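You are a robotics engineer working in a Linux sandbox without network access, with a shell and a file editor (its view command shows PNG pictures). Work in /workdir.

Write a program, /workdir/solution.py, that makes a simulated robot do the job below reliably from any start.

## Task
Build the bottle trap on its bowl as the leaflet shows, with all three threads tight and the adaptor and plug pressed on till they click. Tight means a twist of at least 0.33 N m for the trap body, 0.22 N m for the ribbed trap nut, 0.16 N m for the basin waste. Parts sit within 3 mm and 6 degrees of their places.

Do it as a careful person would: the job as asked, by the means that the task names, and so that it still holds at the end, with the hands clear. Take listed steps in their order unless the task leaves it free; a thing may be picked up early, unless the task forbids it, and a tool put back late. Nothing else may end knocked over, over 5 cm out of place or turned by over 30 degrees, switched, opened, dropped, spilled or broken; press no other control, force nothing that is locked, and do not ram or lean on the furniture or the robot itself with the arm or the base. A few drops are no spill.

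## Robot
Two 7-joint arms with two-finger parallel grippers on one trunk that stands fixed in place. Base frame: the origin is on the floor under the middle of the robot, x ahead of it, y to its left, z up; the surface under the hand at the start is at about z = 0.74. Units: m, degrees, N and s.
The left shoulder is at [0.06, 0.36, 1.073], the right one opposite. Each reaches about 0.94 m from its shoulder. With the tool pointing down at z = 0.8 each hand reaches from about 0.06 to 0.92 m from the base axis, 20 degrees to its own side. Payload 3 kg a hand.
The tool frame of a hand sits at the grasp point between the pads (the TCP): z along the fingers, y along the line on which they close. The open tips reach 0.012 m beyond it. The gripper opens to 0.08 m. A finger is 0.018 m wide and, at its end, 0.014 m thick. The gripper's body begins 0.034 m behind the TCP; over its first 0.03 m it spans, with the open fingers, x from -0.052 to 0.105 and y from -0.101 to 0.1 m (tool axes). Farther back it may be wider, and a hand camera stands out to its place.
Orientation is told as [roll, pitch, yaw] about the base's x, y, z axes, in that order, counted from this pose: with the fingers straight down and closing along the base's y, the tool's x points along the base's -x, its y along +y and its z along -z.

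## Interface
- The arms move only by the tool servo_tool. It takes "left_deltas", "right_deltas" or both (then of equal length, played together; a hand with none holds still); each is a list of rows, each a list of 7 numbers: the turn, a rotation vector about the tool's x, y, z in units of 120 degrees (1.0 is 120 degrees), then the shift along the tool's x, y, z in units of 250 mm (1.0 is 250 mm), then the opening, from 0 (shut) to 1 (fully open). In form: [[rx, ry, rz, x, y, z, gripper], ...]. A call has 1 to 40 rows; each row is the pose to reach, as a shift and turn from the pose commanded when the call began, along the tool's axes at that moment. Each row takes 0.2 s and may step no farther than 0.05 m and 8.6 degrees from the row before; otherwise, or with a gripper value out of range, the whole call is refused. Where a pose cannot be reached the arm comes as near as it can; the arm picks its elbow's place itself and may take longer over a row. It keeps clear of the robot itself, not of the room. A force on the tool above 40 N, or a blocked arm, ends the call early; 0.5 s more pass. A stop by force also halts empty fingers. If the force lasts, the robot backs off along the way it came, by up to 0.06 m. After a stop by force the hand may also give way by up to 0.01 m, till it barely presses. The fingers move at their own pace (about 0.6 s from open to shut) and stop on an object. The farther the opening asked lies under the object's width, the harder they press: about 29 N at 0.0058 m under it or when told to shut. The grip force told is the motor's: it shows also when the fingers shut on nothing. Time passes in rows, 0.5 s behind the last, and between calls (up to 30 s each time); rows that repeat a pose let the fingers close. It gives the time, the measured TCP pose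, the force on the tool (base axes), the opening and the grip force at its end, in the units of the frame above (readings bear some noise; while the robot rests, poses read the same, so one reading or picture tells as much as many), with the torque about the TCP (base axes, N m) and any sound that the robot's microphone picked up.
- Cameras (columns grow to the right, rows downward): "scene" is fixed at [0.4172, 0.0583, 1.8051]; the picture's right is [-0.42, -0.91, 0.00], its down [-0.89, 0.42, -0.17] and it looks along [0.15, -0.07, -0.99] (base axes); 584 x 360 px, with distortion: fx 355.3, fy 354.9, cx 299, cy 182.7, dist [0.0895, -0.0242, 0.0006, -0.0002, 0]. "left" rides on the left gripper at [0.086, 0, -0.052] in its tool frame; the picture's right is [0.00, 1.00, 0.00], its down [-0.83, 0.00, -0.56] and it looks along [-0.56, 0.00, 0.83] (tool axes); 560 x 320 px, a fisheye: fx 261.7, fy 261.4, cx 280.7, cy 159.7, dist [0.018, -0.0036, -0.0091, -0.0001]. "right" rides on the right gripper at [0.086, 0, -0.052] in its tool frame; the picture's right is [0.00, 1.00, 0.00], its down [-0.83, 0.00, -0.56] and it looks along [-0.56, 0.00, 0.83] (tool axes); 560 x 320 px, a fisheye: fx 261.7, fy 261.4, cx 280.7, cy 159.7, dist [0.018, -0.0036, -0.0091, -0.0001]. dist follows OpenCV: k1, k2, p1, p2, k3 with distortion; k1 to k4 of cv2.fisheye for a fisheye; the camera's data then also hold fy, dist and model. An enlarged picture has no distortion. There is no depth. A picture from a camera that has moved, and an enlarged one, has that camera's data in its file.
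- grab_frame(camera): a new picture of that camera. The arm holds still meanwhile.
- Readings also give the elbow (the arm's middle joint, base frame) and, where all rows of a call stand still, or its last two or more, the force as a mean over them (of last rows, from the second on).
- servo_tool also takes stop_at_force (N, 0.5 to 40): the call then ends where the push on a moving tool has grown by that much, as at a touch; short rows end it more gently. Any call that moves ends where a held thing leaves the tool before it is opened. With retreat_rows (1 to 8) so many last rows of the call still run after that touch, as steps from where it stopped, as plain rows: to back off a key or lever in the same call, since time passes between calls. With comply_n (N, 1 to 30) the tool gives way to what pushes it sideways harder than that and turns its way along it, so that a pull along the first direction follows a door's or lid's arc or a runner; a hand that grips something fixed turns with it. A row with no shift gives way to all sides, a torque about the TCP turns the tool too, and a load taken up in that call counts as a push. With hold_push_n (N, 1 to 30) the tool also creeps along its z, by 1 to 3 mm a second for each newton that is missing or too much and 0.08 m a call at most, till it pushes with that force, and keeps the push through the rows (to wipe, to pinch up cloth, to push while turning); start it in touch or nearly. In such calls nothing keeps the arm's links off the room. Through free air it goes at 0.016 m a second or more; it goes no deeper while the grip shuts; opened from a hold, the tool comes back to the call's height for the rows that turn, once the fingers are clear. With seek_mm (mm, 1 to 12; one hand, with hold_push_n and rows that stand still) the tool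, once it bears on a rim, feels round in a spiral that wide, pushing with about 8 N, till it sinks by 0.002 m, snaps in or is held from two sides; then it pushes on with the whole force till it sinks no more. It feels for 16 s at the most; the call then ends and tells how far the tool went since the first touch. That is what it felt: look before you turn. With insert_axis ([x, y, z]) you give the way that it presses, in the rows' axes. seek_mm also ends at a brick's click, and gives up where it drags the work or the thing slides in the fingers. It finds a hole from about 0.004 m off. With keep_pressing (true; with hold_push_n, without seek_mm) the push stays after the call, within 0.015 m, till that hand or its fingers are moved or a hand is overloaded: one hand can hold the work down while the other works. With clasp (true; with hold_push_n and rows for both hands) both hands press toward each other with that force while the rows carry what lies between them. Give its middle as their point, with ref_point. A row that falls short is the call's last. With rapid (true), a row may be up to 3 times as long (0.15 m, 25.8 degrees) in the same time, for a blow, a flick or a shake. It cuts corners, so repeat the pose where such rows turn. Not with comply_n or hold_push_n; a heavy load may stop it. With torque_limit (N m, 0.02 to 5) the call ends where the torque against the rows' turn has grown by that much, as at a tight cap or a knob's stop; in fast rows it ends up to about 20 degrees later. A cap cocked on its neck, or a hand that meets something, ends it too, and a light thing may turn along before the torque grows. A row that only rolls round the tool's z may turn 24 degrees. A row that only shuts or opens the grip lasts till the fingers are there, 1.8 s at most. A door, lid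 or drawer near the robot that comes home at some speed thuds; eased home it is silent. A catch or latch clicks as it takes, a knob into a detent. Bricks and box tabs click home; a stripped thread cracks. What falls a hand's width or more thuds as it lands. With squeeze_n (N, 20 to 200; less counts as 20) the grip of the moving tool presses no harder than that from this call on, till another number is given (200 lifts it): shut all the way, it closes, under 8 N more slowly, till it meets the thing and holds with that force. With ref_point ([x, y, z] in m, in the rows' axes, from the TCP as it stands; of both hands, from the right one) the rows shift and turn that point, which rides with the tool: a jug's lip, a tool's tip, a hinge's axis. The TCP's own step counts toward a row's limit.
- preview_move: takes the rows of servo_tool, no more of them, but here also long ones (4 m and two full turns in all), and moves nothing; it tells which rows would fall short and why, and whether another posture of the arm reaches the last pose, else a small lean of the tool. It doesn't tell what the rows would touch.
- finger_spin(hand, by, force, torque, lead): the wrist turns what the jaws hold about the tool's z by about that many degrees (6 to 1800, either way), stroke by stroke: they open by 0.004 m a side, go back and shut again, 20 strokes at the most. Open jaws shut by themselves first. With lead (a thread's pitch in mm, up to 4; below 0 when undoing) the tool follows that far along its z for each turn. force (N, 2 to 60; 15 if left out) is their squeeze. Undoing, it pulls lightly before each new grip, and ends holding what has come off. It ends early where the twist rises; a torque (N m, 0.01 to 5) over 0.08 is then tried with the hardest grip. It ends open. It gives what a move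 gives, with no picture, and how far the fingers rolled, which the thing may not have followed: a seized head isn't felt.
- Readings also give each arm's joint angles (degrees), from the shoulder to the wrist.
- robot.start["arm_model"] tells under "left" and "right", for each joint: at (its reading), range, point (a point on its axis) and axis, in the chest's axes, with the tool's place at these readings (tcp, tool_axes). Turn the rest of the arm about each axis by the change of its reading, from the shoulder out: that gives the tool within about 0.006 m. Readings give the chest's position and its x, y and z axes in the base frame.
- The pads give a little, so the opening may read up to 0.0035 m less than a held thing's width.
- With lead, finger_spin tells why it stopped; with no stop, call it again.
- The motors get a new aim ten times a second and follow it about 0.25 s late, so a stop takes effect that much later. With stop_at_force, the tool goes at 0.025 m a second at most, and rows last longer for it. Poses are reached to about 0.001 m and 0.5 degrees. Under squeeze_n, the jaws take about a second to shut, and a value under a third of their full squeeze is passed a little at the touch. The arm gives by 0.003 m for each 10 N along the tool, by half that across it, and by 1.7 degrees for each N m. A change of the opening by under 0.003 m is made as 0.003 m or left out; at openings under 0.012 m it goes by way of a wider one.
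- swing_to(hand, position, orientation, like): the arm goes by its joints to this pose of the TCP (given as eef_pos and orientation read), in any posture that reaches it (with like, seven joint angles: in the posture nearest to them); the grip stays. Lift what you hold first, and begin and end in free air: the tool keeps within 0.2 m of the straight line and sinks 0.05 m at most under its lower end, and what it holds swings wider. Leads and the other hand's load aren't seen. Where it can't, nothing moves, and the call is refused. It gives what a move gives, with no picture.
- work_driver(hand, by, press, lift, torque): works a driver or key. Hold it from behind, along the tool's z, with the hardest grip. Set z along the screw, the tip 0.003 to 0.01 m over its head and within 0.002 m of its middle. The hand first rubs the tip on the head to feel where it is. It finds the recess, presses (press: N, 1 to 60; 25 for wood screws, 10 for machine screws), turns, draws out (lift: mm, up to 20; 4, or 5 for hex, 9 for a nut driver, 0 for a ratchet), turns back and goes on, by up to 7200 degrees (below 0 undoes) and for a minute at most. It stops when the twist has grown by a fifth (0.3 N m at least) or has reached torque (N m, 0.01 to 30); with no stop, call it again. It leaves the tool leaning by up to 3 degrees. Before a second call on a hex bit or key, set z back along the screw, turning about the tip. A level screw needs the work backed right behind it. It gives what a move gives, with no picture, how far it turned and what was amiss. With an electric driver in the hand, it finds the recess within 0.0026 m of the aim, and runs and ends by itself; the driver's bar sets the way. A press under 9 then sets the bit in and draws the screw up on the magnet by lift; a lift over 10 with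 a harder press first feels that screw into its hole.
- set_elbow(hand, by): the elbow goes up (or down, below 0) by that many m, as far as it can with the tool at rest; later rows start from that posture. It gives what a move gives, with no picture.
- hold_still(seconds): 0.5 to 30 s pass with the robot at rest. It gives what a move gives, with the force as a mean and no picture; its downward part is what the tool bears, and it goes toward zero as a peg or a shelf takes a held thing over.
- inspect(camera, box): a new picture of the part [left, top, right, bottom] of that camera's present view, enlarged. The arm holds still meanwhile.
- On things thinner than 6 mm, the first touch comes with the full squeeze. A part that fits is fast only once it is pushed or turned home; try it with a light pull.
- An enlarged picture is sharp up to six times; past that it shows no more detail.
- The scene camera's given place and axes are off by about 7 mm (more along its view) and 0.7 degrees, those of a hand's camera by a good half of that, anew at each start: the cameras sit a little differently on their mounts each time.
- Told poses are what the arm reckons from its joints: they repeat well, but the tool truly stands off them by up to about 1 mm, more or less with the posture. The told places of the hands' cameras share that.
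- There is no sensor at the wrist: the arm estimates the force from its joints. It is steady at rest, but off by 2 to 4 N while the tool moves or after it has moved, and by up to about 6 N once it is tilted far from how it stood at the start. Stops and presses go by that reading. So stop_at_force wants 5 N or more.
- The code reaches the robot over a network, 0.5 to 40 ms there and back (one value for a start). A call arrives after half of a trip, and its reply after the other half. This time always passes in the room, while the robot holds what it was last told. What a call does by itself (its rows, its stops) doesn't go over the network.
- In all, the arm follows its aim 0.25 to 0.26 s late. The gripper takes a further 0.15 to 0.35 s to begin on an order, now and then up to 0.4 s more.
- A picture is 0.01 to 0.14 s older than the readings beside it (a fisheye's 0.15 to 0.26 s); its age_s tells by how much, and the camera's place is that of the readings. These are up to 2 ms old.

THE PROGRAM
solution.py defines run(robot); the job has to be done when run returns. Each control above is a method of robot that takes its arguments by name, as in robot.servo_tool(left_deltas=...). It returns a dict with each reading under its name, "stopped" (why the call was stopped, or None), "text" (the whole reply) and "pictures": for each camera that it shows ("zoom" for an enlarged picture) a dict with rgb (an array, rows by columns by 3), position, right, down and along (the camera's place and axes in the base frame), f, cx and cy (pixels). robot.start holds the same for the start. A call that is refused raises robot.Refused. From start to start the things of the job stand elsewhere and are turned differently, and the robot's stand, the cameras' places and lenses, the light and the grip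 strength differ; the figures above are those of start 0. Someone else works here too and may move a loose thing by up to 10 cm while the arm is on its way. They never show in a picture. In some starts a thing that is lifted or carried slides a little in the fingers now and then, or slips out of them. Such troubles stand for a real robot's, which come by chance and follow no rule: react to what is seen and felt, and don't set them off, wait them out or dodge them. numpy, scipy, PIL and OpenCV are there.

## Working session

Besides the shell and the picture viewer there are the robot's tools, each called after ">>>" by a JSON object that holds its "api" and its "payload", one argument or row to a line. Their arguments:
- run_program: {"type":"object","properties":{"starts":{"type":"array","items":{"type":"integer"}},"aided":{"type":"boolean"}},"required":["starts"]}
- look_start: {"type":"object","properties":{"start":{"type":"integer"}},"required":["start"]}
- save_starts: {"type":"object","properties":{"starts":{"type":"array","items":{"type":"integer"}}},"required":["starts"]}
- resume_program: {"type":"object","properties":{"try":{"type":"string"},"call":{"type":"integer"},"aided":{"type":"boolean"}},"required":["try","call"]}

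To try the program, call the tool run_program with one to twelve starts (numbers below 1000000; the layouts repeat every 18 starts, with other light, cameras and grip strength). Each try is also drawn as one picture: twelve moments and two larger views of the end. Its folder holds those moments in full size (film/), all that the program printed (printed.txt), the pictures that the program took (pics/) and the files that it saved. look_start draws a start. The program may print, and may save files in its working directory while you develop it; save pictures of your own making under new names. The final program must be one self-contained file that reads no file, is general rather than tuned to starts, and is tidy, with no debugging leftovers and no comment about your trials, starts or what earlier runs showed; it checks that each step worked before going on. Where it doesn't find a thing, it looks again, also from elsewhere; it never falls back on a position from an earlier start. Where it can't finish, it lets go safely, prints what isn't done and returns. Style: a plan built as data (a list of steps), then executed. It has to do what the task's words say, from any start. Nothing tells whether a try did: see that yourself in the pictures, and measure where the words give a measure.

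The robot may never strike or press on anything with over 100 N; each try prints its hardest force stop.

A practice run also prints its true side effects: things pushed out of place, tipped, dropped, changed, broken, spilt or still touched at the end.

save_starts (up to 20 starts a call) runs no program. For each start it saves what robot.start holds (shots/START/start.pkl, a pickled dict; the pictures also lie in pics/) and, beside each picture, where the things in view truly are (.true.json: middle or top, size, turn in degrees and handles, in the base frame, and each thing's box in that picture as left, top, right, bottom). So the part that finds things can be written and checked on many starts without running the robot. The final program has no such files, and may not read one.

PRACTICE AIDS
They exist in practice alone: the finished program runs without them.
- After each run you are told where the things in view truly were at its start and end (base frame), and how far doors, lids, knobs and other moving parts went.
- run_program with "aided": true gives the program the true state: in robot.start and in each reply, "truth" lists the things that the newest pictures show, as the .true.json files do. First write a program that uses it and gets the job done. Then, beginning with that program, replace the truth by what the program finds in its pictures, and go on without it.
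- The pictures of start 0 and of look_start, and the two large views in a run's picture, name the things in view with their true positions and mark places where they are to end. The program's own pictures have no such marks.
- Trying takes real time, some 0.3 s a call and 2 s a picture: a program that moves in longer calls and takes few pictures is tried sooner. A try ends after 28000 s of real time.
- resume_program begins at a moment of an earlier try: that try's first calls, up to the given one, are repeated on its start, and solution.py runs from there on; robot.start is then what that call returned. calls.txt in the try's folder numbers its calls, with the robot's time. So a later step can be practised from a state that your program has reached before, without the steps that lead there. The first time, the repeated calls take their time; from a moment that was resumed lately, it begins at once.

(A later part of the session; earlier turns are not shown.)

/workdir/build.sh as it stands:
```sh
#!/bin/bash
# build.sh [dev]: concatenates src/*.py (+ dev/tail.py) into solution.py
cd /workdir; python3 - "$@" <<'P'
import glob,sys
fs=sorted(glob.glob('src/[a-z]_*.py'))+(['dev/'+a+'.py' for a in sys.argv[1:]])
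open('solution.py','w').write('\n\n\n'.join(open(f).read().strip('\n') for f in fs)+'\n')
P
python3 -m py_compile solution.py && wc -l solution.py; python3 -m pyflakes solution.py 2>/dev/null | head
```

```bash
cd /workdir && sed -n 38,270p src/c_vision.py
```

```text
        """The picture with just the edges that border on the part's colour."""
        picture, coloured = copy(self), np.uint8(self.coloured(part, self.tints, wood))
        picture.distance = self.distances(self.edge & (cv2.dilate(coloured, np.ones((7, 7))) > 0))
        return picture

    @property
    def pose(self):
        return self.told @ twist(self.camera.error)

    def project(self, points, offsets=None):
        """Columns and rows of these points; with offsets, one set for each."""
        pose = self.pose
        local = np.float32(pose[:3, :3].T @ (np.atleast_2d(points) - pose[:3, 3]).T)
        if offsets is not None:
            local = local[:, None] + np.float32(offsets @ pose[:3, :3]).T[..., None]
        if self.fisheye is None:
            gain = self.focus / np.maximum(local[2], MM)
        else:
            aside = np.hypot(local[0], local[1]) + 1e-9
            angle = np.arctan2(aside, local[2])
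            gain = self.focus * angle * np.polyval([*self.fisheye[::-1], 1], angle ** 2) / aside
        return local[0] * gain + self.centre[0], local[1] * gain + self.centre[1]

    def pixels(self, points):
        return np.stack(self.project(points), -1)

    def read(self, layers, u, v, layer=0):
        """The values of a stack of layers at these columns and rows."""
        u, v = (np.clip(x + 0.5, 0, size - 1).astype(np.int32) for x, size in zip((u, v), self.size))
        return layers.take((layer * self.size[1] + v) * self.size[0] + u)

    def shows(self, points, margin=0.0):
        pixels, margin = self.pixels(points), 2 + margin * self.scale(points)[..., None]
        return ((pixels > margin) & (pixels < np.subtract(self.size, 1) - margin)).all(-1)

    def scale(self, points):
        """Pixels to a metre at these points."""
        return self.focus / length(points - self.pose[:3, 3])

    def normals(self, points, directions):
        """The picture's directions across these edges, and the layers that hold such edges."""
        normals = unit(self.pixels(points + 0.2 * MM * directions) - self.pixels(points))[:, ::-1] * (1, -1)
        angles = np.arctan2(normals[:, 1], normals[:, 0])
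        return normals, np.int32(np.round(angles / np.pi * self.DIRECTIONS) % self.DIRECTIONS)

    def likeness(self, shape, pose, offsets, slack):
        """For each offset of the pose, the share of the shape's edges that the picture has too."""
        points, directions = shape.sketch(apply(inverse(pose), self.pose[:3, 3]))
        points, directions = apply(pose, points), directions @ pose[:3, :3].T
        gaps = self.read(self.distance, *self.project(points, offsets), self.normals(points, directions)[1])
        limit = min(250, int(4 + 4 * slack * self.scale(pose[:3, 3])))
        return 1 - np.minimum(gaps, limit).mean(1) / limit

    def colours(self, points):
        """The lightness, redness and blueness at those of the points that are in view, else all over."""
        u, v = self.pixels(points)[self.shows(points)].round().astype(int).T
        return self.tints[v, u] if len(u) > 5 else self.tints[::8, ::8].reshape(-1, 3)

    def coloured(self, part, tints, wood):
        """Which of these tints, taken against the wood's, are like the part's."""
        tints = tints - np.median(self.colours(wood), 0)
        return ((part.tint[0] < tints) & (tints < part.tint[1])).all(-1)

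    def pairs(self, shape, pose, covers, reach):
        """The shape's edge points in view, their normals, and the nearest edge pixel across each."""
        eye = self.pose[:3, 3]
        points, directions = shape.edges(apply(inverse(pose), eye))
        points, directions = apply(pose, points), directions @ pose[:3, :3].T
        seen = self.shows(points)
        for other, place in covers:
            seen[seen] = ~other.hides(apply(inverse(place), points[seen]), apply(inverse(place), eye))
        points, (normals, layers) = points[seen], self.normals(points[seen], directions[seen])
        steps = np.arange(0, 1.5 + reach * self.scale(pose[:3, 3]), 0.5)
        probes = np.round(self.pixels(points)[:, None] + normals[:, None] * np.c_[steps, -steps].reshape(-1, 1))
        hits = self.read(self.distance, probes[..., 0], probes[..., 1], layers[:, None]) == 0
        return points, normals, probes[np.arange(len(points)), hits.argmax(1)], hits.any(1)


@dataclass
class Camera:
    """How far a hand camera sits from its told place, as a twist in its own axes."""
    error: np.ndarray


def firmness(shifts, turns, frame=np.eye(4)):
    """How hard a fit holds on to a pose that may be off by so many mm along, and degrees about, the frame's axes."""
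    axes = np.kron(np.eye(2), frame[:3, :3])
    return axes * np.r_[np.full(3, shifts) * MM, np.radians(np.full(3, turns))] ** -2.0 @ axes.T


def fit(shape, pose, pictures, stiffness, covers=(), reaches=(2.5, 1.6, 1.0, 0.7)):
    """Move the shape till its edges lie on those of the pictures; gives the share that does, and the pose."""
    change, share = np.zeros(6), 0.0
    for reach in np.multiply(reaches, MM):
        middle = apply(pose, shape.middle)
        slopes, misses, count = [], [], 0
        for picture in pictures:
            points, normals, targets, matched = picture.pairs(shape, pose, covers, reach)
            count += len(points)
            points, normals, targets = points[matched], normals[matched], targets[matched]
            pixels, scale = picture.pixels(points), picture.scale(middle)
            pull = np.stack([((picture.pixels(points + 0.2 * MM * axis) - pixels) * normals).sum(1)
                             for axis in np.eye(3)], 1) / (0.2 * MM * scale)
            slopes.append(np.c_[pull, np.cross(points - middle, pull)])
            misses.append(((targets - pixels) * normals).sum(1) / scale)
        slopes, misses = np.vstack(slopes), np.concatenate(misses)
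        if len(misses) < 20:
            return 0.0, pose
        step = np.zeros(6)
        for _ in range(5):
            weights = (1 + ((misses - slopes @ step) / (0.6 * reach)) ** 2) ** -2 / MM ** 2
            step = np.linalg.solve(slopes.T * weights @ slopes + stiffness, slopes.T @ (weights * misses) - stiffness @ change)
        change += step
        pose = about(middle, twist(step)) @ pose
        share = (np.abs(misses - slopes @ step) < 0.7 * reach).sum() / count
    return share, pose


def level(reach, step):
    """Level offsets of up to reach."""
    return lattice(*[span(-reach, reach, step)] * 2, [0])


def slide(shape, poses, picture, offsets, slack):
    """Each pose moved by the offset at which it best matches the picture, with that match."""
    scores = [picture.likeness(shape, pose, offsets, slack) for pose in poses]
    return [(score.max(), shift(*offsets[score.argmax()]) @ pose, picture) for score, pose in zip(scores, poses)]


def sound(shape, pose, picture, pictures, depth, step):
    """The pose moved along one picture's line of sight to where it best matches all of them."""
    sight = unit(apply(pose, shape.middle) - picture.pose[:3, 3])
    offsets = (span(-depth, depth, step)[:, None, None] * sight + level(step / 2, step / 2)).reshape(-1, 3)
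    scores = sum(other.likeness(shape, pose, offsets, step) for other in pictures)
    return shift(*offsets[scores.argmax()]) @ pose


def best_of(matches, count):
    return sorted(matches, key=lambda match: -match[0])[:count]


def depths(shape, pose, picture, reach):
    """The pose moved nearer and farther along the picture's line of sight."""
    sight = unit(apply(pose, shape.middle) - picture.pose[:3, 3])
    return [shift(*depth * sight) @ pose for depth in sorted(span(-reach, reach, 3 * MM), key=abs)]


def match(shape, guesses, picture, covers, offsets, stiffness):
    """The share and pose of the shape's best match in one close picture, from these guesses moved by these offsets.
    Of two matches that are about as good, the one nearer to the first guess wins."""
    starts = [pose for _, pose, _ in best_of(slide(shape, guesses, picture, offsets, 1.5 * MM), 6)]

    def best(poses):
        return max((fit(shape, pose, [picture], stiffness, covers) for pose in poses),
                   key=lambda found: found[0] - min(0.1, 10 * length((found[1] - guesses[0])[:3, 3])))

    found = best(guesses[:1] + starts)
    return best([found[1], *depths(shape, found[1], picture, 3 * MM)[1:]]) if len(offsets) > 1 else found


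def hunt(part, stances, pictures, places, wood, taken):
    """Where a part may be round these places, away from those that are taken: shares and poses, the best first."""
    shape, starts, found = part.shape, [], []
    for place in places:
        views = [picture for picture in pictures if picture.shows(place, 0.02)]
        for picture in sorted(views, key=lambda view: -view.scale(place) * (1 + view.shows(place, 0.07)))[:2]:
            poses = [shift(*place) @ stance for stance in stances]
            starts += best_of(slide(shape, poses, picture, level(0.045, 3 * MM), 3 * MM), 4)
    starts = [start for start in starts if not taken(apply(start[1], shape.middle))]
    for _, pose, picture in best_of(starts, 6 if len(stances) == 1 else 14):
        views = [view for view in pictures if view is picture or view.shows(apply(pose, shape.middle), 0.025)]
        pose = fit(shape, sound(shape, pose, picture, views, 20 * MM, 2 * MM), views, firmness(8, 10), reaches=(4, 3, 2, 1.5))[1]
        shares = [0.0]
        for view in views:
            share, seen = fit(shape, pose, [view], firmness((1, 1, 0.3), 1), reaches=(2, 1.2, 1.0))
            if share > 0.3 and view.coloured(part, view.colours(apply(seen, shape.skin)), wood).mean() > 0.3:
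                shares.append(share)
        shares.sort(reverse=True)
        found.append((np.mean(shares[:2]) if len(views) > 1 else 0.8 * shares[0], pose))
    found = best_of(found, len(found))
    middles = [apply(pose, shape.middle) for _, pose in found]
    return [find for k, find in enumerate(found) if all(length(middles[k] - middle) > 0.02 for middle in middles[:k])]


def find_board(pictures):
    """The share and pose of the board's best match in wide pictures."""
    guesses = [shift(0.63, 0, TABLE + 0.012) @ turn("z", bearing) for bearing in range(-12, 13, 3)]
    starts = [start for picture in pictures
              for start in best_of(slide(BOARD, guesses, picture, level(0.25, 7 * MM), 7 * MM), 2)]
    share, pose = best_of([fit(BOARD, pose, pictures, firmness((20, 20, 0.1), (0.01, 0.01, 3)), reaches=(10, 7, 5, 4))
                           for _, pose, _ in starts], 1)[0]
    return share, aligned(pose, shift(*pose[:2, 3], TABLE + 0.012))


def find_leaflet(pictures, board):
    """The leaflet's pose behind the board: where its sheet is the palest against what lies round it."""
    sheet = apply(LEAFLET.place, lattice([0], span(-0.2, 0.2, 0.04), span(0.005, 0.15, 0.03)))
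    sheet = sheet[(sheet[:, 2] < 0.01) | (np.abs(sheet[:, 1]) > 0.19)]
    around = sheet + np.where(sheet[:, 2:] < 0.01, [-0.015, 0, 0], np.sign(sheet) * [0, 0.02, 0])
    offsets = lattice(span(0.11, 0.3, 0.005), span(-0.3, 0.3, 0.005), [-0.012])
    matches = []
    for bearing in range(-9, 10, 3):
        pose = board @ turn("z", bearing)
        score = sum(sign * picture.read(np.log(picture.rgb[..., 2] + 20.0), *picture.project(apply(pose, points), offsets)).mean(1)
                    for picture in pictures for sign, points in ((1, sheet), (-1, around)))
        matches.append((score.max() / len(pictures), shift(*offsets[score.argmax()]) @ pose))
    return best_of(matches, 1)[0]


def calibrate(camera, sightings, height):
    """Find a camera's mount from where one fixed point seemed to be in its pictures; gives that point."""
    local = [apply(inverse(picture.pose), point) for picture, point in sightings]

    def misses(unknown):
        error, point = unknown[:6], unknown[6:]
        gaps = [apply(inverse(picture.told @ twist(error)), point) - seen
                for (picture, _), seen in zip(sightings, local)]
        return np.r_[np.ravel(gaps / (np.array([0.3, 0.3, 1.0]) * MM)), (point[2] - height) / MM,
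                     error / [6 * MM, 6 * MM, 15 * MM, 0.015, 0.015, 0.015]]

    solution = least_squares(misses, np.r_[camera.error, sightings[0][1]], loss="soft_l1", x_scale=MM).x
    camera.error = solution[:6]
    return solution[6:]
```

```bash
cd /workdir && cat src/d_arms.py src/e_bench.py
```

```text
# ---------------------------------------------------------------- the arms

LENS = np.array([0.086, 0, -0.052])
WIDEST = 0.08
HAND = np.vstack([Box(low, high, grain=8).skin for low, high in (
    ((-23, -101, -112), (23, 101, -34)), ((-54, -18, -84), (-23, 18, -46)), ((74, -18, -88), (113, 18, -48)),
    ((23, -18, -104), (85, 18, -72)), ((-40, -100, -160), (40, 100, -112)), ((-50, -50, -260), (50, 50, -112)))])


class Mishap(Exception):
    """Something did not go as meant; the step may try again."""


class Drop(Mishap):
    def __init__(self, name, pose):
        super().__init__(f"the {PARTS[name].title} slipped out of the fingers")
        self.name, self.pose = name, pose


@lru_cache(maxsize=None)
def fingers(millimetres):
    """The fingers at that opening, in the tool's frame."""
    half = millimetres / 2
    return Shape(*(Box((-width, half, low), (width, half + thick, high), place=turn("z", side))
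                   for side in (0, 180)
                   for width, thick, low, high in ((6, 12, 9, 12), (9, 15, -3, 9), (10, 20, -15, -3), (11, 26, -34, -15))))


def gripper(opening):
    return np.vstack([HAND, fingers(round(opening / MM)).skin])


class Linkage:
    """An arm's joints, to tell beforehand which poses it reaches and how easily."""
    SEEDS = np.radians([[0, 20, 0, 120, roll, 50, spin] for roll in (-100, 0, 100) for spin in (-150, -45, 60)])

    def __init__(self, model, chest):
        self.rest, (self.low, self.high) = np.radians(model["at"]), np.radians(model["range"]).T
        self.points, self.axes = apply(chest, np.array(model["point"])), unit(np.array(model["axis"])) @ chest[:3, :3].T
        self.tool = np.eye(4)
        self.tool[:3] = chest[:3] @ np.r_[np.c_[np.transpose(model["tool_axes"]), model["tcp"]], [[0, 0, 0, 1]]]

    def forward(self, joints):
        """For each posture the tool's pose, and each joint's place and axis."""
        turned, moved = np.tile(np.eye(3), (len(joints), 1, 1)), np.zeros((len(joints), 3))
        places, axes = [], []
        for point, axis, angles in zip(self.points, self.axes, (joints - self.rest).T):
            places.append(moved + turned @ point)
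            axes.append(turned @ axis)
            turned = turned @ Rotation.from_rotvec(angles[:, None] * axis).as_matrix()
            moved = places[-1] - turned @ point
        poses = np.tile(np.eye(4), (len(joints), 1, 1))
        poses[:, :3, :3], poses[:, :3, 3] = turned, moved
        return poses @ self.tool, np.stack(places, 1), np.stack(axes, 1)

    def solve(self, goals):
        """For each goal a posture with the elbow up, and its strain: infinite where there is none."""
        joints, goals = np.tile(self.SEEDS, (len(goals), 1)), np.repeat(goals, len(self.SEEDS), 0)
        for left in range(36, 0, -1):
            poses, places, axes = self.forward(joints)
            miss = np.c_[goals[:, :3, 3] - poses[:, :3, 3],
                         0.3 * Rotation.from_matrix(goals[:, :3, :3] @ poses[:, :3, :3].transpose(0, 2, 1)).as_rotvec()]
            slopes = np.concatenate([np.cross(axes, poses[:, None, :3, 3] - places), 0.3 * axes], 2)
            wish = 0.5 * (np.maximum(self.low + 0.3 - joints, 0) - np.maximum(joints - self.high + 0.3, 0))
            wish[:, 2] -= 0.3 * joints[:, 2]
            wish *= left > 5
            rest = (miss - (wish[:, None] @ slopes)[:, 0])[..., None]
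            step = wish + (slopes @ np.linalg.solve(slopes.transpose(0, 2, 1) @ slopes + 2e-4 * np.eye(6), rest))[..., 0]
            joints = np.clip(joints + step / np.maximum(1, np.abs(step).max(1, keepdims=True) / 0.4), self.low, self.high)
        room = np.degrees(np.minimum(joints - self.low, self.high - joints))
        stretch = length(places[:, 5] - places[:, 1])
        strain = (np.maximum(0, 40 - np.delete(room, 3, 1)).sum(1) / 20 + np.maximum(0, stretch - 0.64) / 0.04
                  + np.maximum(0, 0.45 - joints[:, 5]) * 5 + 0.3 * np.abs(joints[:, 4]) + np.abs(joints[:, 2]))
        strain[(length(miss) > MM) | (room.min(1) < 12) | (stretch > 0.712)] = np.inf
        best = strain.reshape(-1, len(self.SEEDS)).argmin(1) + np.arange(0, len(goals), len(self.SEEDS))
        return joints[best], strain[best]


@dataclass
class Load:
    """A part in the fingers: its pose in the tool's frame, the opening that it leaves, and where it was taken."""
    name: str
    pose: np.ndarray
    width: float
    taken: np.ndarray

    @property
    def pinched(self):
        return self.width < 0.01

    @property
    def opening(self):
        """The opening that lets it go."""
        return 0.012 if self.pinched else self.width + 0.016


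class Arm:
    """One arm's controls. pose is the measured pose of its tool, aim the commanded one."""

    def __init__(self, robot, side):
        self.robot, self.side, self.sign = robot, side, 1 if side == "left" else -1
        chest = shift(*robot.start["chest position"])
        chest[:3, :3] = np.transpose(robot.start["chest axes"])
        self.linkage = Linkage(robot.start["arm_model"][side], chest)
        self.camera, self.load, self.engaged = Camera(np.zeros(6)), None, False
        self.home = shift(0.36, 0.56 * self.sign, 1.15) @ turn("z", 30 * self.sign) @ DOWN
        self.read(robot.start)
        self.aim, self.opening = self.pose, min(self.width, WIDEST)

    def read(self, reply):
        self.pose = shift(*reply[f"{self.side}_eef_pos"]) @ turn("xyz", reply[f"{self.side}_orientation"]) @ DOWN
        self.joints, self.width = np.radians(reply[f"{self.side}_joint angles"]), reply[f"{self.side}_width"]
        self.twist = np.dot(reply[f"{self.side}_torque"], self.pose[:3, 2])
        self.squeeze = reply[f"{self.side}_gripper_force"]

    def call(self, control, **arguments):
        try:
            reply = getattr(self.robot, control)(**arguments)
        except self.robot.Refused as refusal:
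            raise Mishap(f"{control} was refused: {refusal}") from None
        if f"{self.side}_eef_pos" in reply:
            self.read(reply)
        return reply

    def check_load(self, reply):
        if self.load and ("left the tool" in reply["text"] or self.width < 0.5 * self.load.width):
            load, self.load = self.load, None
            raise Drop(load.name, self.pose @ load.pose)

    def follow(self, poses, **options):
        """Play these poses as rows; gives the last reply."""
        for first in range(0, len(poses), 40):
            start, batch = self.aim, poses[first:first + 40]
            changes = [untwist(inverse(start) @ pose) for pose in batch]
            rows = [[*np.degrees(change[3:]) / 120, *change[:3] / 0.25, self.opening / WIDEST] for change in changes]
            reply = self.call("servo_tool", **{f"{self.side}_deltas": np.array(rows).tolist()}, **options)
            self.aim = batch[-1]
            if "on the row's line" in reply["text"]:
                way = unit(batch[-1][:3, 3] - start[:3, 3])
                self.aim = moved_to(self.aim, start[:3, 3] + way * np.dot(self.pose[:3, 3] - start[:3, 3], way))
            elif reply["stopped"] or "out of reach" in reply["text"]:
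                self.aim = self.pose
            self.check_load(reply)
            if self.aim is not batch[-1]:
                break
        return reply

    def rows_to(self, goal, step, start=None):
        start = self.aim if start is None else start
        distance, degrees = apart(start, goal)
        count = max(1, int(np.ceil(max(distance / step, degrees / 7))))
        return [between(start, goal, (k + 1) / count) for k in range(count)]

    def glide(self, poses):
        """Go through free air along these rows; tells whether the tool got there."""
        reply = self.follow(poses + poses[-1:])
        if reply["stopped"] and "reach" not in reply["stopped"]:
            raise Mishap(f"the {self.side} arm was stopped: {reply['stopped']}")
        if not near(self.pose, self.aim, MM, 0.7):
            self.aim = self.pose
        return near(self.pose, poses[-1], 5 * MM, 3)

    def move(self, goal, step=0.03):
        if not self.glide(self.rows_to(goal, step)):
            raise Mishap(f"the {self.side} arm fell short")

    def swing(self, goal, joints):
        orientation = Rotation.from_matrix((goal @ DOWN)[:3, :3]).as_euler("xyz", degrees=True)
        reply = self.call("swing_to", hand=self.side, position=goal[:3, 3].tolist(), orientation=orientation.tolist(),
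                          like=np.degrees(joints).tolist())
        self.aim = goal if near(self.pose, goal, MM, 0.7) else self.pose
        self.check_load(reply)

    def feel(self, goal, force=6, step=3 * MM):
        """Go straight toward the goal, slower at the end, till the tool meets that force; gives the reply."""
        last = between(goal, self.aim, min(1, 0.01 / max(apart(goal, self.aim)[0], MM)))
        return self.follow(self.rows_to(last, step) + self.rows_to(goal, min(step, 1.5 * MM), last), stop_at_force=force)

    def rise(self, height):
        self.move(raised(self.aim, height), 0.015)

    def set_jaws(self, opening, squeeze=200):
        if abs(opening - self.opening) > MM:
            self.opening, self.load = min(opening, WIDEST), None
            self.follow([self.aim] * (2 if opening else 3), squeeze_n=squeeze)

    def spin(self, **arguments):
        reply = self.call("finger_spin", hand=self.side, **arguments)
        self.aim, self.opening = self.pose, min(self.width, WIDEST)
        wound, eased = self.linkage.forward(self.joints * [[1] * 7, [1] * 6 + [0.85]])[0]
        self.move(self.aim @ inverse(wound) @ eased)
        return reply

    def mean_twist(self):
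        """The torque about the fingers' line, from the last reading and a new one."""
        last = self.twist
        self.call("hold_still", seconds=0.5)
        return (last + self.twist) / 2

    def viewpoint(self, point, distance, yaw, lean, slant):
        """The pose, leaning outward, that has the point that far from the camera and slant degrees off the fingers."""
        x, y, _ = point - self.linkage.points[1]
        return (shift(*point) @ turn("z", np.degrees(np.arctan2(y, x))) @ turn("y", -lean) @ turn("z", yaw) @ DOWN
                @ shift(*(-LENS - distance * turn("y", -slant)[:3, 2])))

    def look(self, point, radius):
        """An enlarged picture of what lies within that radius of the point."""
        x, y, z = apply(inverse(self.pose @ shift(*LENS) @ turn("y", -34.3)), point)
        lens = self.robot.start["pictures"][self.side]
        size = np.array(lens["rgb"].shape[1::-1])
        centre = unit(np.array([y, -x])) * np.arctan2(np.hypot(x, y), z) * lens["f"] + (lens["cx"], lens["cy"])
        half = np.clip(lens["f"] * np.arctan(radius / length(np.array([x, y, z]))), 47, size[1] / 2 - 1)
        centre = np.clip(centre, half, size - half)
        box = np.r_[centre - half, centre + half].astype(int).tolist()
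        return Picture(self.call("inspect", camera=self.side, box=box)["pictures"]["zoom"], self.camera)

    def look_wide(self):
        return Picture(self.call("grab_frame", camera=self.side)["pictures"][self.side], self.camera)
# ---------------------------------------------------------------- the bench

class Relief:
    """The heights of all that stands on the table. What is clear of it can go straight up and down."""
    CELL, CORNER, SIZE = 2 * MM, (0.1, -0.9), (600, 900)

    def __init__(self, points, floor):
        self.heights, self.grown = np.full(self.SIZE, floor, np.float32), {}
        np.maximum.at(self.heights, self.cells(points), np.float32(points[:, 2]))

    def cells(self, points):
        return tuple(np.clip((points[..., k] - self.CORNER[k]) / self.CELL, 0, self.SIZE[k] - 1).astype(int) for k in (0, 1))

    def height(self, points, margin):
        """The greatest height within that margin of each point."""
        size = 2 * round(margin / self.CELL) + 1
        if size not in self.grown:
            self.grown[size] = cv2.dilate(self.heights, cv2.getStructuringElement(cv2.MORPH_ELLIPSE, (size, size)))
        return self.grown[size][self.cells(points)]

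    def clearance(self, poses, points, margin):
        """For each pose, how far these points of the tool could still sink."""
        clouds = (apply(pose, points) for pose in poses)
        return np.array([(cloud[:, 2] - self.height(cloud, margin)).min() for cloud in clouds])


class Bench:
    """Where all things stand. poses has the parts that are found and in no hand, and hints the places where
    the others were last known. stack names the parts that are mounted, clicked those that have snapped home,
    and toppled those that have lain on their side."""

    def __init__(self):
        self.board = self.leaflet = None
        self.poses, self.hints, self.stack, self.clicked, self.toppled = {}, {}, {"bowl"}, set(), set()

    def note(self, name, pose, straight=4):
        """Take down a loose part's pose. One within so many degrees of straight is set level on what is under it."""
        shape = PARTS[name].shape
        slant = min(tilt(pose), 180 - tilt(pose))
        if slant > 45:
            self.toppled.add(name)
        if slant < straight:
            x, y, z = apply(pose, shape.middle)
            ground = self.ground(np.array([x, y, z])) + shape.height / 2
            middle = shift(x, y, ground if z - ground < 6 * MM else z) @ (DOWN if tilt(pose) > 90 else np.eye(4))
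            pose = aligned(pose, middle @ shift(*-shape.middle))
        self.poses[name] = pose

    def ground(self, point):
        """The height of the peg, the board or the table under a point."""
        local = apply(inverse(self.board), point)[:2]
        if any(length(local - peg.place[:2, 3]) < 0.012 for peg in PEGS):
            return self.board[2, 3] + 9 * MM
        return self.board[2, 3] if BOARD.solids[0].contains(np.r_[local, -MM]) else TABLE

    def mount(self, name, height):
        """Take down a part as mounted: upright and, if it is about there, with its foot at that height (mm)."""
        self.poses[name] = upright(self.poses[name], PARTS[name].shape.middle)
        if abs(height - self.height(name)) < 4:
            self.poses[name] = raised(self.poses[name], (height - self.height(name)) * MM)
        self.stack.add(name)

    def lose(self, name, pose):
        self.poses.pop(name, None)
        self.stack.discard(name)
        self.hints[name] = moved_to(self.board, [*pose[:2, 3], self.board[2, 3]])

    def loose(self):
        return [name for name in self.poses if name not in self.stack]

    def middle(self, name):
        return apply(self.poses[name], PARTS[name].shape.middle)

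    def skin(self, name):
        return apply(self.poses[name], PARTS[name].shape.skin)

    def top(self, names):
        return max([self.skin(name)[:, 2].max() for name in names], default=TABLE + 0.04)

    def height(self, name):
        """How high a part's foot is above the bowl's, in mm."""
        return (self.poses[name] - self.board)[2, 3] / MM

    def seat(self, onto, height):
        """The level pose over a mounted part, that many mm above the bowl's foot."""
        return moved_to(self.board, [*self.poses[onto][:2, 3], self.board[2, 3] + height * MM])

    def on_trap(self, pose, reach=0.02):
        return pose is not None and length((pose - self.board)[:2, 3]) < reach

    def on_peg(self, name):
        return tilt(self.poses[name]) < 4 and self.ground(self.middle(name)) > self.board[2, 3]

    def covers(self, name, point):
        """The other parts that may hide some of what is at this point."""
        return [(PARTS[other].shape, pose) for other, pose in self.poses.items()
                if other != name and length((self.middle(other) - point)[:2]) < 0.12]

    def wood(self):
        return apply(self.board, lattice(span(-0.17, 0.1, 0.015), span(-0.41, 0.41, 0.015), [0]))

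    def taken(self, point):
        """Whether the leaflet or a known part is at this point."""
        x, y, _ = apply(inverse(self.leaflet), point)
        return (x > 0 and abs(y) < 0.21) or any(length(self.middle(name) - point) < 0.025 for name in self.poses)

    def relief(self, without=(), floor=TABLE, more=()):
        points = [self.skin(name) for name in self.poses if name not in without] + [np.zeros((1, 3)), *more]
        if self.board is not None:
            points += [apply(self.board, thing.skin) for thing in (BOARD, SOCKET, *PEGS)] + [apply(self.leaflet, LEAFLET.skin)]
        return Relief(np.vstack(points), floor)

    def free_spot(self, side, more=()):
        """A level pose on a bare stretch of the board, well off the bowl, handy for both arms and more so on that side."""
        spots = lattice(span(-0.135, 0.03, 0.015), span(-0.36, 0.36, 0.015), [0])
        spots = apply(self.board, spots[length(spots) > 0.16])
        relief = self.relief(more=more)
        crowding = sum(weight * (relief.height(spots, margin) > self.board[2, 3] + height) for margin, height, weight in (
            (0.036, MM, 1), (0.05, MM, 0.3), (0.064, 0.015, 0.2), (0.09, 0.03, 0.1), (0.12, 0.03, 0.1)))
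        return shift(*spots[np.argmin(crowding + length(spots - [0.45, 0.1 * side, TABLE]))])


@dataclass
class Grip:
    """A way to take a part: at a band (radius, height in mm), closing along the direction across, with the
    fingers leaning off the part's axis. A pinch takes a ring's wall, that many mm off its middle."""
    band: tuple
    across: np.ndarray
    lean: float = 0
    pinch: float = 0

    @property
    def opening(self):
        return (14 if self.pinch else max(2 * self.band[0] + 16, 58)) * MM

    def on(self, pose):
        """The tool's pose for a part at this pose."""
        axis, frame = pose[:3, 2], pose.copy()
        ahead = unit(np.cross(self.across, axis))
        frame[:3, :2] = np.c_[ahead, np.cross(axis, ahead)]
        frame = frame @ shift(0, self.pinch * MM, self.band[1] * MM)
        if self.pinch:
            frame = aligned(frame, shift(*frame[:3, 3]))
        return frame @ turn("y", self.lean) @ DOWN @ shift(0, 0, -4 * MM)

    def held(self):
        """The pose of a part that is held so, in the tool's frame."""
        return inverse(replace(self, across=np.eye(3)[1]).on(np.eye(4)))

    def suits(self, pose):
        """Whether it comes from above, closes across a lying part, and pinches a slanted ring at its high side."""
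        slope, slant = self.across @ pose[:3, 2], length(pose[:2, 2])
        if self.pinch:
            return pose[2, 2] > 0.5 and np.sign(self.pinch) * slope < 1e-6 - 0.95 * slant
        return (slant < 0.6 or abs(slope) < 0.14) and tilt(self.on(pose)) > 110

    def awkwardness(self, pose):
        return (((self.lean + 90) % 180 - 90) ** 2 + (180 - tilt(self.on(pose))) ** 2) / 500
```

```bash
cd /workdir && ./build.sh && grep -n "open(\|pickle\|json\|truth" solution.py; mkdir -p dev/src_ctx10 && cp src/*.py dev/src_ctx10/
```

```text
1753 solution.py
```

>>> {"api": "run_program", "payload": {
  "starts": [300,301,302,303,304,305,306,307,308,309,310,311]
}}

```text
start 300: the program ran to its end; ended at 934 s after 360 calls; force stops 0; side effects: none; picture: runs/046_start300/film.png
truly, at the start (base frame, m): bowl seal middle [0.573, 0.25, 0.763], turned -90.0 degrees; dip tube middle [0.761, -0.104, 0.776], turned 124.0 degrees; inlet pipe middle [0.673, 0.115, 0.796], turned 100.0 degrees; cone seal middle [0.573, -0.15, 0.763], turned -90.0 degrees; slip ring middle [0.743, 0.15, 0.763], turned -90.0 degrees; trap body middle [0.706, -0.302, 0.778], turned -65.0 degrees; ribbed trap nut middle [0.808, 0.121, 0.758], turned 88.0 degrees; waste adaptor middle [0.508, -0.297, 0.77], turned 79.0 degrees; basin waste middle [0.726, 0.382, 0.776], turned 12.0 degrees; click plug middle [0.737, 0.272, 0.769], turned 119.0 degrees; bottle trap board middle [0.648, 0.0, 0.759], turned -90.0 degrees; trap bowl middle [0.683, 0.0, 0.778], turned -90.0 degrees
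truly, at the end (base frame, m): bowl seal middle [0.683, 0.0, 0.794], turned -103.0 degrees; dip tube middle [0.683, 0.0, 0.796], turned 122.0 degrees; inlet pipe middle [0.684, 0.0, 0.864], turned 100.0 degrees; cone seal middle [0.684, 0.0, 0.874], turned -94.0 degrees; slip ring middle [0.683, 0.0, 0.878], turned -96.0 degrees; trap body middle [0.683, -0.014, 0.833], turned -90.0 degrees; ribbed trap nut middle [0.683, 0.0, 0.873], turned -92.0 degrees; waste adaptor middle [0.684, 0.0, 0.908], turned 79.0 degrees; basin waste middle [0.684, 0.0, 0.936], turned 11.0 degrees; click plug middle [0.684, 0.0, 0.953], turned 134.0 degrees
truly, parts that move: bench leaf turns from 0 (shut) to 90 (open) degrees: -0 at the start, -0 to -0 on the way, -0 at the end
The bottle trap is built.

start 301: the program ran to its end; ended at 949 s after 344 calls; force stops 0; side effects: none; picture: runs/046_start301/film.png
truly, at the start (base frame, m): bowl seal middle [0.423, 0.15, 0.763], turned -90.0 degrees; dip tube middle [0.58, -0.171, 0.776], turned -158.0 degrees; inlet pipe middle [0.473, 0.058, 0.796], turned -23.0 degrees; cone seal middle [0.423, -0.25, 0.763], turned -90.0 degrees; slip ring middle [0.593, 0.05, 0.763], turned -90.0 degrees; trap body middle [0.469, -0.424, 0.778], turned 147.0 degrees; ribbed trap nut middle [0.415, -0.149, 0.762], turned -102.0 degrees; waste adaptor middle [0.602, -0.329, 0.77], turned 78.0 degrees; basin waste middle [0.596, 0.239, 0.776], turned 85.0 degrees; click plug middle [0.539, 0.136, 0.769], turned 144.0 degrees; trap bowl middle [0.533, -0.1, 0.778], turned -90.0 degrees; bottle trap board middle [0.498, -0.1, 0.759], turned -90.0 degrees; bottle trap leaflet middle [0.764, -0.207, 0.873], turned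 -88.0 degrees
truly, at the end (base frame, m): bowl seal middle [0.533, -0.1, 0.794], turned -92.0 degrees; dip tube middle [0.533, -0.101, 0.796], turned -158.0 degrees; inlet pipe middle [0.534, -0.1, 0.864], turned -24.0 degrees; cone seal middle [0.534, -0.1, 0.874], turned -84.0 degrees; slip ring middle [0.533, -0.1, 0.878], turned -90.0 degrees; trap body middle [0.534, -0.114, 0.833], turned -88.0 degrees; ribbed trap nut middle [0.533, -0.1, 0.873], turned 63.0 degrees; waste adaptor middle [0.534, -0.1, 0.908], turned 78.0 degrees; basin waste middle [0.534, -0.1, 0.936], turned 85.0 degrees; click plug middle [0.534, -0.1, 0.953], turned 144.0 degrees
truly, parts that move: bench leaf turns from 0 (shut) to 90 (open) degrees: -0 at the start, -0 to -0 on the way, -0 at the end
The bottle trap is built.

start 302: the program ran to its end; ended at 1046 s after 359 calls; force stops 0; side effects: none; picture: runs/046_start302/film.png
truly, at the start (base frame, m): bowl seal middle [0.473, 0.15, 0.763], turned -90.0 degrees; dip tube middle [0.486, -0.176, 0.776], turned 95.0 degrees; inlet pipe middle [0.606, -0.034, 0.796], turned -78.0 degrees; cone seal middle [0.473, -0.25, 0.763], turned -90.0 degrees; slip ring middle [0.643, 0.05, 0.763], turned -90.0 degrees; trap body middle [0.513, -0.334, 0.778], turned -167.0 degrees; ribbed trap nut middle [0.663, -0.143, 0.762], turned -27.0 degrees; waste adaptor middle [0.553, -0.429, 0.77], turned -80.0 degrees; basin waste middle [0.619, 0.129, 0.776], turned 69.0 degrees; click plug middle [0.481, 0.243, 0.769], turned 113.0 degrees; trap bowl middle [0.583, -0.1, 0.778], turned -90.0 degrees; bottle trap board middle [0.548, -0.1, 0.759], turned -90.0 degrees; bottle trap leaflet middle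 [0.846, -0.085, 0.873], turned -91.0 degrees
truly, at the end (base frame, m): bowl seal middle [0.583, -0.1, 0.794], turned -90.0 degrees; dip tube middle [0.583, -0.1, 0.796], turned 85.0 degrees; inlet pipe middle [0.583, -0.101, 0.864], turned -85.0 degrees; cone seal middle [0.583, -0.101, 0.874], turned -86.0 degrees; slip ring middle [0.583, -0.1, 0.878], turned -91.0 degrees; trap body middle [0.584, -0.115, 0.833], turned -88.0 degrees; ribbed trap nut middle [0.583, -0.101, 0.873], turned 142.0 degrees; waste adaptor middle [0.583, -0.101, 0.908], turned -82.0 degrees; basin waste middle [0.583, -0.101, 0.936], turned 66.0 degrees; click plug middle [0.583, -0.101, 0.953], turned 113.0 degrees
The bottle trap is built.

start 303: the program ran to its end; ended at 1109 s after 415 calls; force stops 0; side effects: none; picture: runs/046_start303/film.png
truly, at the start (base frame, m): bowl seal middle [0.573, 0.25, 0.763], turned -90.0 degrees; dip tube middle [0.527, 0.083, 0.776], turned 106.0 degrees; inlet pipe middle [0.599, 0.091, 0.796], turned 85.0 degrees; cone seal middle [0.573, -0.15, 0.763], turned -90.0 degrees; slip ring middle [0.743, 0.15, 0.763], turned -90.0 degrees; trap body middle [0.67, -0.317, 0.778], turned 58.0 degrees; ribbed trap nut middle [0.679, -0.085, 0.762], turned -177.0 degrees; waste adaptor middle [0.569, -0.334, 0.77], turned -53.0 degrees; basin waste middle [0.538, 0.371, 0.776], turned -133.0 degrees; click plug middle [0.761, 0.282, 0.769], turned 153.0 degrees; trap bowl middle [0.683, 0.0, 0.778], turned -90.0 degrees; bottle trap board middle [0.648, 0.0, 0.759], turned -90.0 degrees; bottle trap leaflet middle [0.93, 0.021, 0.873], turned -89.0 degrees
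truly, at the end (base frame, m): bowl seal middle [0.684, 0.0, 0.794], turned -109.0 degrees; dip tube middle [0.683, 0.0, 0.796], turned 106.0 degrees; inlet pipe middle [0.684, 0.0, 0.864], turned 90.0 degrees; cone seal middle [0.683, 0.0, 0.874], turned -170.0 degrees; slip ring middle [0.683, 0.0, 0.878], turned -94.0 degrees; trap body middle [0.683, -0.014, 0.833], turned -91.0 degrees; ribbed trap nut middle [0.683, 0.0, 0.873], turned -11.0 degrees; waste adaptor middle [0.684, 0.0, 0.908], turned -53.0 degrees; basin waste middle [0.684, 0.0, 0.936], turned 117.0 degrees; click plug middle [0.684, 0.0, 0.953], turned 152.0 degrees
While trying to put the cone seal onto the inlet pipe: the cone seal slipped out of the fingers.
While trying to put the cone seal onto the inlet pipe: the cone seal does not sit right.
While trying to put the cone seal onto the inlet pipe: the cone seal does not sit right.
While trying to put the basin waste onto the adaptor: the basin waste slipped out of the fingers.
The bottle trap is built.

start 304: the program ran to its end; ended at 1005 s after 369 calls; force stops 0; side effects: none; picture: runs/046_start304/film.png
truly, at the start (base frame, m): bowl seal middle [0.623, 0.2, 0.763], turned -90.0 degrees; dip tube middle [0.584, 0.124, 0.776], turned -104.0 degrees; inlet pipe middle [0.659, -0.018, 0.796], turned -99.0 degrees; cone seal middle [0.623, -0.2, 0.763], turned -90.0 degrees; slip ring middle [0.793, 0.1, 0.763], turned -90.0 degrees; trap body middle [0.723, -0.298, 0.778], turned 36.0 degrees; ribbed trap nut middle [0.585, -0.13, 0.762], turned 84.0 degrees; waste adaptor middle [0.592, -0.356, 0.77], turned -45.0 degrees; basin waste middle [0.638, 0.323, 0.776], turned -7.0 degrees; click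 plug middle [0.783, 0.315, 0.769], turned -74.0 degrees; bottle trap board middle [0.698, -0.05, 0.759], turned -90.0 degrees; trap bowl middle [0.733, -0.05, 0.778], turned -90.0 degrees; cream and green tile middle [0.545, -0.25, 0.557], turned 180.0 degrees
truly, at the end (base frame, m): bowl seal middle [0.733, -0.05, 0.794], turned -83.0 degrees; dip tube middle [0.733, -0.05, 0.796], turned -105.0 degrees; inlet pipe middle [0.733, -0.05, 0.864], turned -93.0 degrees; cone seal middle [0.733, -0.05, 0.874], turned -96.0 degrees; slip ring middle [0.733, -0.05, 0.878], turned -93.0 degrees; trap body middle [0.733, -0.064, 0.833], turned -92.0 degrees; ribbed trap nut middle [0.733, -0.05, 0.873], turned -110.0 degrees; waste adaptor middle [0.733, -0.05, 0.908], turned -47.0 degrees; basin waste middle [0.733, -0.05, 0.936], turned 125.0 degrees; click plug middle [0.733, -0.05, 0.953], turned -74.0 degrees
While trying to put the bowl seal onto the bowl: the bowl seal does not sit right.
The bottle trap is built.

start 305: the program ran to its end; ended at 1032 s after 374 calls; force stops 0; side effects: none; picture: runs/046_start305/film.png
truly, at the start (base frame, m): bowl seal middle [0.423, 0.3, 0.763], turned -90.0 degrees; dip tube middle [0.584, -0.022, 0.776], turned 43.0 degrees; inlet pipe middle [0.52, 0.235, 0.796], turned 47.0 degrees; cone seal middle [0.423, -0.1, 0.763], turned -90.0 degrees; slip ring middle [0.593, 0.2, 0.763], turned -90.0 degrees; trap body middle [0.487, -0.221, 0.778], turned 49.0 degrees; ribbed trap nut middle [0.352, 0.078, 0.762], turned -37.0 degrees; waste adaptor middle [0.365, -0.215, 0.77], turned -170.0 degrees; basin waste middle [0.613, 0.289, 0.776], turned -172.0 degrees; click plug middle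 [0.557, 0.416, 0.769], turned -36.0 degrees; trap bowl middle [0.533, 0.05, 0.778], turned -90.0 degrees; bottle trap board middle [0.498, 0.05, 0.759], turned -90.0 degrees; bottle trap leaflet middle [0.789, 0.153, 0.873], turned -92.0 degrees
truly, at the end (base frame, m): bowl seal middle [0.533, 0.05, 0.794], turned -77.0 degrees; dip tube middle [0.533, 0.05, 0.796], turned 42.0 degrees; inlet pipe middle [0.533, 0.05, 0.864], turned 47.0 degrees; cone seal middle [0.533, 0.05, 0.874], turned -95.0 degrees; slip ring middle [0.533, 0.05, 0.878], turned -81.0 degrees; trap body middle [0.533, 0.036, 0.833], turned -91.0 degrees; ribbed trap nut middle [0.533, 0.05, 0.873], turned 129.0 degrees; waste adaptor middle [0.533, 0.05, 0.908], turned -170.0 degrees; basin waste middle [0.533, 0.05, 0.936], turned -163.0 degrees; click plug middle [0.533, 0.05, 0.953], turned -36.0 degrees
The bottle trap is built.

start 306: the program ran to its end; ended at 910 s after 335 calls; force stops 0; side effects: none; picture: runs/046_start306/film.png
truly, at the start (base frame, m): bowl seal middle [0.573, 0.25, 0.763], turned -90.0 degrees; dip tube middle [0.592, -0.042, 0.776], turned -77.0 degrees; inlet pipe middle [0.672, 0.113, 0.796], turned -77.0 degrees; cone seal middle [0.573, -0.15, 0.763], turned -90.0 degrees; slip ring middle [0.743, 0.15, 0.763], turned -90.0 degrees; trap body middle [0.637, -0.354, 0.778], turned -26.0 degrees; ribbed trap nut middle [0.769, -0.125, 0.762], turned -84.0 degrees; waste adaptor middle [0.654, -0.247, 0.77], turned 133.0 degrees; basin waste middle [0.753, 0.272, 0.776], turned -96.0 degrees; click plug middle [0.551, 0.383, 0.769], turned 106.0 degrees; trap bowl middle [0.683, 0.0, 0.778], turned -90.0 degrees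; bottle trap board middle [0.648, 0.0, 0.759], turned -90.0 degrees; bottle trap leaflet middle [0.936, -0.086, 0.873], turned -93.0 degrees
truly, at the end (base frame, m): bowl seal middle [0.683, 0.0, 0.794], turned -76.0 degrees; dip tube middle [0.683, -0.001, 0.796], turned -78.0 degrees; inlet pipe middle [0.683, -0.001, 0.864], turned -75.0 degrees; cone seal middle [0.684, 0.0, 0.874], turned -95.0 degrees; slip ring middle [0.684, -0.001, 0.878], turned -92.0 degrees; trap body middle [0.683, -0.014, 0.833], turned -90.0 degrees; ribbed trap nut middle [0.683, 0.0, 0.873], turned 82.0 degrees; waste adaptor middle [0.683, -0.001, 0.908], turned 133.0 degrees; basin waste middle [0.683, -0.001, 0.936], turned -92.0 degrees; click plug middle [0.683, -0.001, 0.953], turned 106.0 degrees
truly, parts that move: bench leaf turns from 0 (shut) to 90 (open) degrees: -0 at the start, -0 to -0 on the way, -0 at the end
The bottle trap is built.

start 307: the program ran to its end; ended at 943 s after 337 calls; force stops 0; side effects: none; picture: runs/046_start307/film.png
truly, at the start (base frame, m): bowl seal middle [0.523, 0.2, 0.763], turned -90.0 degrees; dip tube middle [0.492, -0.069, 0.776], turned -79.0 degrees; inlet pipe middle [0.572, 0.093, 0.796], turned -134.0 degrees; cone seal middle [0.523, -0.2, 0.763], turned -90.0 degrees; slip ring middle [0.693, 0.1, 0.763], turned -90.0 degrees; trap body middle [0.704, -0.328, 0.778], turned 29.0 degrees; ribbed trap nut middle [0.6, -0.152, 0.762], turned -174.0 degrees; waste adaptor middle [0.453, -0.276, 0.77], turned 93.0 degrees; basin waste middle [0.653, 0.178, 0.776], turned 174.0 degrees; click plug middle [0.563, 0.393, 0.757], turned -34.0 degrees; trap bowl middle [0.633, -0.05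, 0.778], turned -90.0 degrees; bottle trap board middle [0.598, -0.05, 0.759], turned -90.0 degrees; bottle trap leaflet middle [0.881, -0.017, 0.873], turned -91.0 degrees
truly, at the end (base frame, m): bowl seal middle [0.634, -0.049, 0.794], turned -90.0 degrees; dip tube middle [0.634, -0.05, 0.796], turned -79.0 degrees; inlet pipe middle [0.634, -0.05, 0.864], turned -135.0 degrees; cone seal middle [0.634, -0.05, 0.874], turned -90.0 degrees; slip ring middle [0.634, -0.05, 0.878], turned -90.0 degrees; trap body middle [0.634, -0.064, 0.833], turned -88.0 degrees; ribbed trap nut middle [0.634, -0.05, 0.873], turned -6.0 degrees; waste adaptor middle [0.634, -0.05, 0.908], turned 93.0 degrees; basin waste middle [0.634, -0.05, 0.936], turned 174.0 degrees; click plug middle [0.634, -0.05, 0.953], turned -34.0 degrees
The bottle trap is built.

start 308: the program ran to its end; ended at 1066 s after 375 calls; force stops 0; side effects: none; picture: runs/046_start308/film.png
truly, at the start (base frame, m): bowl seal middle [0.473, 0.2, 0.763], turned -90.0 degrees; dip tube middle [0.462, -0.021, 0.776], turned -166.0 degrees; inlet pipe middle [0.517, 0.087, 0.796], turned 90.0 degrees; cone seal middle [0.473, -0.2, 0.763], turned -90.0 degrees; slip ring middle [0.643, 0.1, 0.763], turned -90.0 degrees; trap body middle [0.661, -0.301, 0.778], turned 67.0 degrees; ribbed trap nut middle [0.671, -0.035, 0.762], turned 147.0 degrees; waste adaptor middle [0.484, -0.385, 0.77], turned 130.0 degrees; basin waste middle [0.595, 0.188, 0.776], turned -179.0 degrees; click plug middle [0.646, 0.264, 0.769], turned -3.0 degrees; trap bowl middle [0.583, -0.05, 0.778], turned -90.0 degrees; bottle trap board middle [0.548, -0.05, 0.759], turned -90.0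 degrees; bottle trap leaflet middle [0.852, 0.039, 0.873], turned -91.0 degrees
truly, at the end (base frame, m): bowl seal middle [0.583, -0.05, 0.794], turned -97.0 degrees; dip tube middle [0.583, -0.05, 0.796], turned -164.0 degrees; inlet pipe middle [0.583, -0.05, 0.864], turned 93.0 degrees; cone seal middle [0.583, -0.05, 0.874], turned -100.0 degrees; slip ring middle [0.583, -0.05, 0.878], turned -91.0 degrees; trap body middle [0.583, -0.064, 0.833], turned -91.0 degrees; ribbed trap nut middle [0.583, -0.05, 0.873], turned -43.0 degrees; waste adaptor middle [0.583, -0.05, 0.908], turned 131.0 degrees; basin waste middle [0.583, -0.05, 0.936], turned -179.0 degrees; click plug middle [0.583, -0.05, 0.953], turned -3.0 degrees
truly, parts that move: bench leaf turns from 0 (shut) to 90 (open) degrees: -0 at the start, -0 to -0 on the way, -0 at the end
The bottle trap is built.

start 309: the program ran to its end; ended at 1150 s after 410 calls; force stops 0; side effects: none; picture: runs/046_start309/film.png
truly, at the start (base frame, m): bowl seal middle [0.423, 0.25, 0.763], turned -90.0 degrees; dip tube middle [0.742, 0.227, 0.764], turned 178.0 degrees; inlet pipe middle [0.473, -0.024, 0.796], turned 98.0 degrees; cone seal middle [0.423, -0.15, 0.763], turned -90.0 degrees; slip ring middle [0.593, 0.15, 0.763], turned -90.0 degrees; trap body middle [0.365, -0.301, 0.777], turned -22.0 degrees; ribbed trap nut middle [0.439, 0.072, 0.762], turned 99.0 degrees; waste adaptor middle [0.618, -0.257, 0.77], turned 87.0 degrees; basin waste middle [0.595, 0.363, 0.776], turned 53.0 degrees; click plug middle [0.424, 0.377, 0.769], turned -117.0 degrees; bottle trap leaflet middle [0.792, -0.026, 0.873], turned -88.0 degrees; trap bowl middle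 [0.533, 0.0, 0.778], turned -90.0 degrees; bottle trap board middle [0.498, 0.0, 0.759], turned -90.0 degrees
truly, at the end (base frame, m): bowl seal middle [0.533, -0.001, 0.794], turned 23.0 degrees; dip tube middle [0.533, 0.0, 0.796], turned 172.0 degrees; inlet pipe middle [0.533, 0.0, 0.864], turned 105.0 degrees; cone seal middle [0.533, 0.0, 0.874], turned -89.0 degrees; slip ring middle [0.532, 0.0, 0.878], turned -92.0 degrees; trap body middle [0.533, -0.014, 0.833], turned -91.0 degrees; ribbed trap nut middle [0.533, 0.0, 0.873], turned -94.0 degrees; waste adaptor middle [0.533, 0.0, 0.908], turned 87.0 degrees; basin waste middle [0.533, 0.0, 0.936], turned 54.0 degrees; click plug middle [0.533, 0.0, 0.953], turned -117.0 degrees
truly, parts that move: bench leaf turns from 0 (shut) to 90 (open) degrees: -0 at the start, -0 to -0 on the way, -0 at the end
While trying to put the bowl seal onto the bowl: the bowl seal slipped out of the fingers.
The bottle trap is built.

start 310: the program ran to its end; ended at 1081 s after 379 calls; force stops 1, the hardest at 40 N; side effects: none; picture: runs/046_start310/film.png
truly, at the start (base frame, m): bowl seal middle [0.423, 0.2, 0.763], turned -90.0 degrees; dip tube middle [0.385, -0.021, 0.776], turned -88.0 degrees; inlet pipe middle [0.498, 0.043, 0.796], turned 136.0 degrees; cone seal middle [0.423, -0.2, 0.763], turned -90.0 degrees; slip ring middle [0.593, 0.1, 0.763], turned -90.0 degrees; trap body middle [0.558, -0.349, 0.778], turned 77.0 degrees; ribbed trap nut middle [0.658, -0.097, 0.758], turned 126.0 degrees; waste adaptor middle [0.391, -0.373, 0.77], turned 61.0 degrees; basin waste middle [0.515, 0.179, 0.776], turned -105.0 degrees; click plug middle [0.551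, 0.312, 0.769], turned 38.0 degrees; bottle trap leaflet middle [0.8, -0.05, 0.873], turned -90.0 degrees; trap bowl middle [0.533, -0.05, 0.778], turned -90.0 degrees; bottle trap board middle [0.498, -0.05, 0.759], turned -90.0 degrees
truly, at the end (base frame, m): bowl seal middle [0.533, -0.05, 0.794], turned -117.0 degrees; dip tube middle [0.533, -0.05, 0.796], turned -89.0 degrees; inlet pipe middle [0.533, -0.05, 0.864], turned 132.0 degrees; cone seal middle [0.533, -0.05, 0.874], turned -101.0 degrees; slip ring middle [0.533, -0.05, 0.878], turned -93.0 degrees; trap body middle [0.533, -0.064, 0.833], turned -88.0 degrees; ribbed trap nut middle [0.533, -0.05, 0.873], turned 83.0 degrees; waste adaptor middle [0.533, -0.05, 0.908], turned 64.0 degrees; basin waste middle [0.533, -0.05, 0.936], turned -103.0 degrees; click plug middle [0.533, -0.05, 0.953], turned 39.0 degrees
While trying to put the bowl seal onto the bowl: the fingers missed the bowl seal.
The bottle trap is built.

start 311: the program ran to its end; ended at 928 s after 335 calls; force stops 0; side effects: none; picture: runs/046_start311/film.png
truly, at the start (base frame, m): bowl seal middle [0.573, 0.2, 0.763], turned -90.0 degrees; dip tube middle [0.52, -0.131, 0.776], turned -25.0 degrees; inlet pipe middle [0.682, 0.079, 0.796], turned -37.0 degrees; cone seal middle [0.573, -0.2, 0.763], turned -90.0 degrees; slip ring middle [0.743, 0.1, 0.763], turned -90.0 degrees; trap body middle [0.602, -0.393, 0.778], turned -29.0 degrees; ribbed trap nut middle [0.762, -0.112, 0.762], turned 65.0 degrees; waste adaptor middle [0.604, -0.295, 0.77], turned -170.0 degrees; basin waste middle [0.54, 0.319, 0.776], turned 9.0 degrees; click plug middle [0.779, 0.217, 0.769],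 turned 149.0 degrees; trap bowl middle [0.683, -0.05, 0.778], turned -90.0 degrees; bottle trap board middle [0.648, -0.05, 0.759], turned -90.0 degrees; bottle trap leaflet middle [0.925, -0.069, 0.873], turned -92.0 degrees
truly, at the end (base frame, m): bowl seal middle [0.683, -0.05, 0.794], turned -89.0 degrees; dip tube middle [0.684, -0.05, 0.796], turned -25.0 degrees; inlet pipe middle [0.683, -0.05, 0.864], turned -33.0 degrees; cone seal middle [0.683, -0.05, 0.874], turned -82.0 degrees; slip ring middle [0.683, -0.05, 0.878], turned -90.0 degrees; trap body middle [0.684, -0.064, 0.833], turned -90.0 degrees; ribbed trap nut middle [0.683, -0.05, 0.873], turned -129.0 degrees; waste adaptor middle [0.683, -0.05, 0.908], turned -169.0 degrees; basin waste middle [0.683, -0.05, 0.936], turned 15.0 degrees; click plug middle [0.683, -0.05, 0.953], turned 149.0 degrees
truly, parts that move: bench leaf turns from 0 (shut) to 90 (open) degrees: -0 at the start, -0 to -0 on the way, -0 at the end
The bottle trap is built.
```

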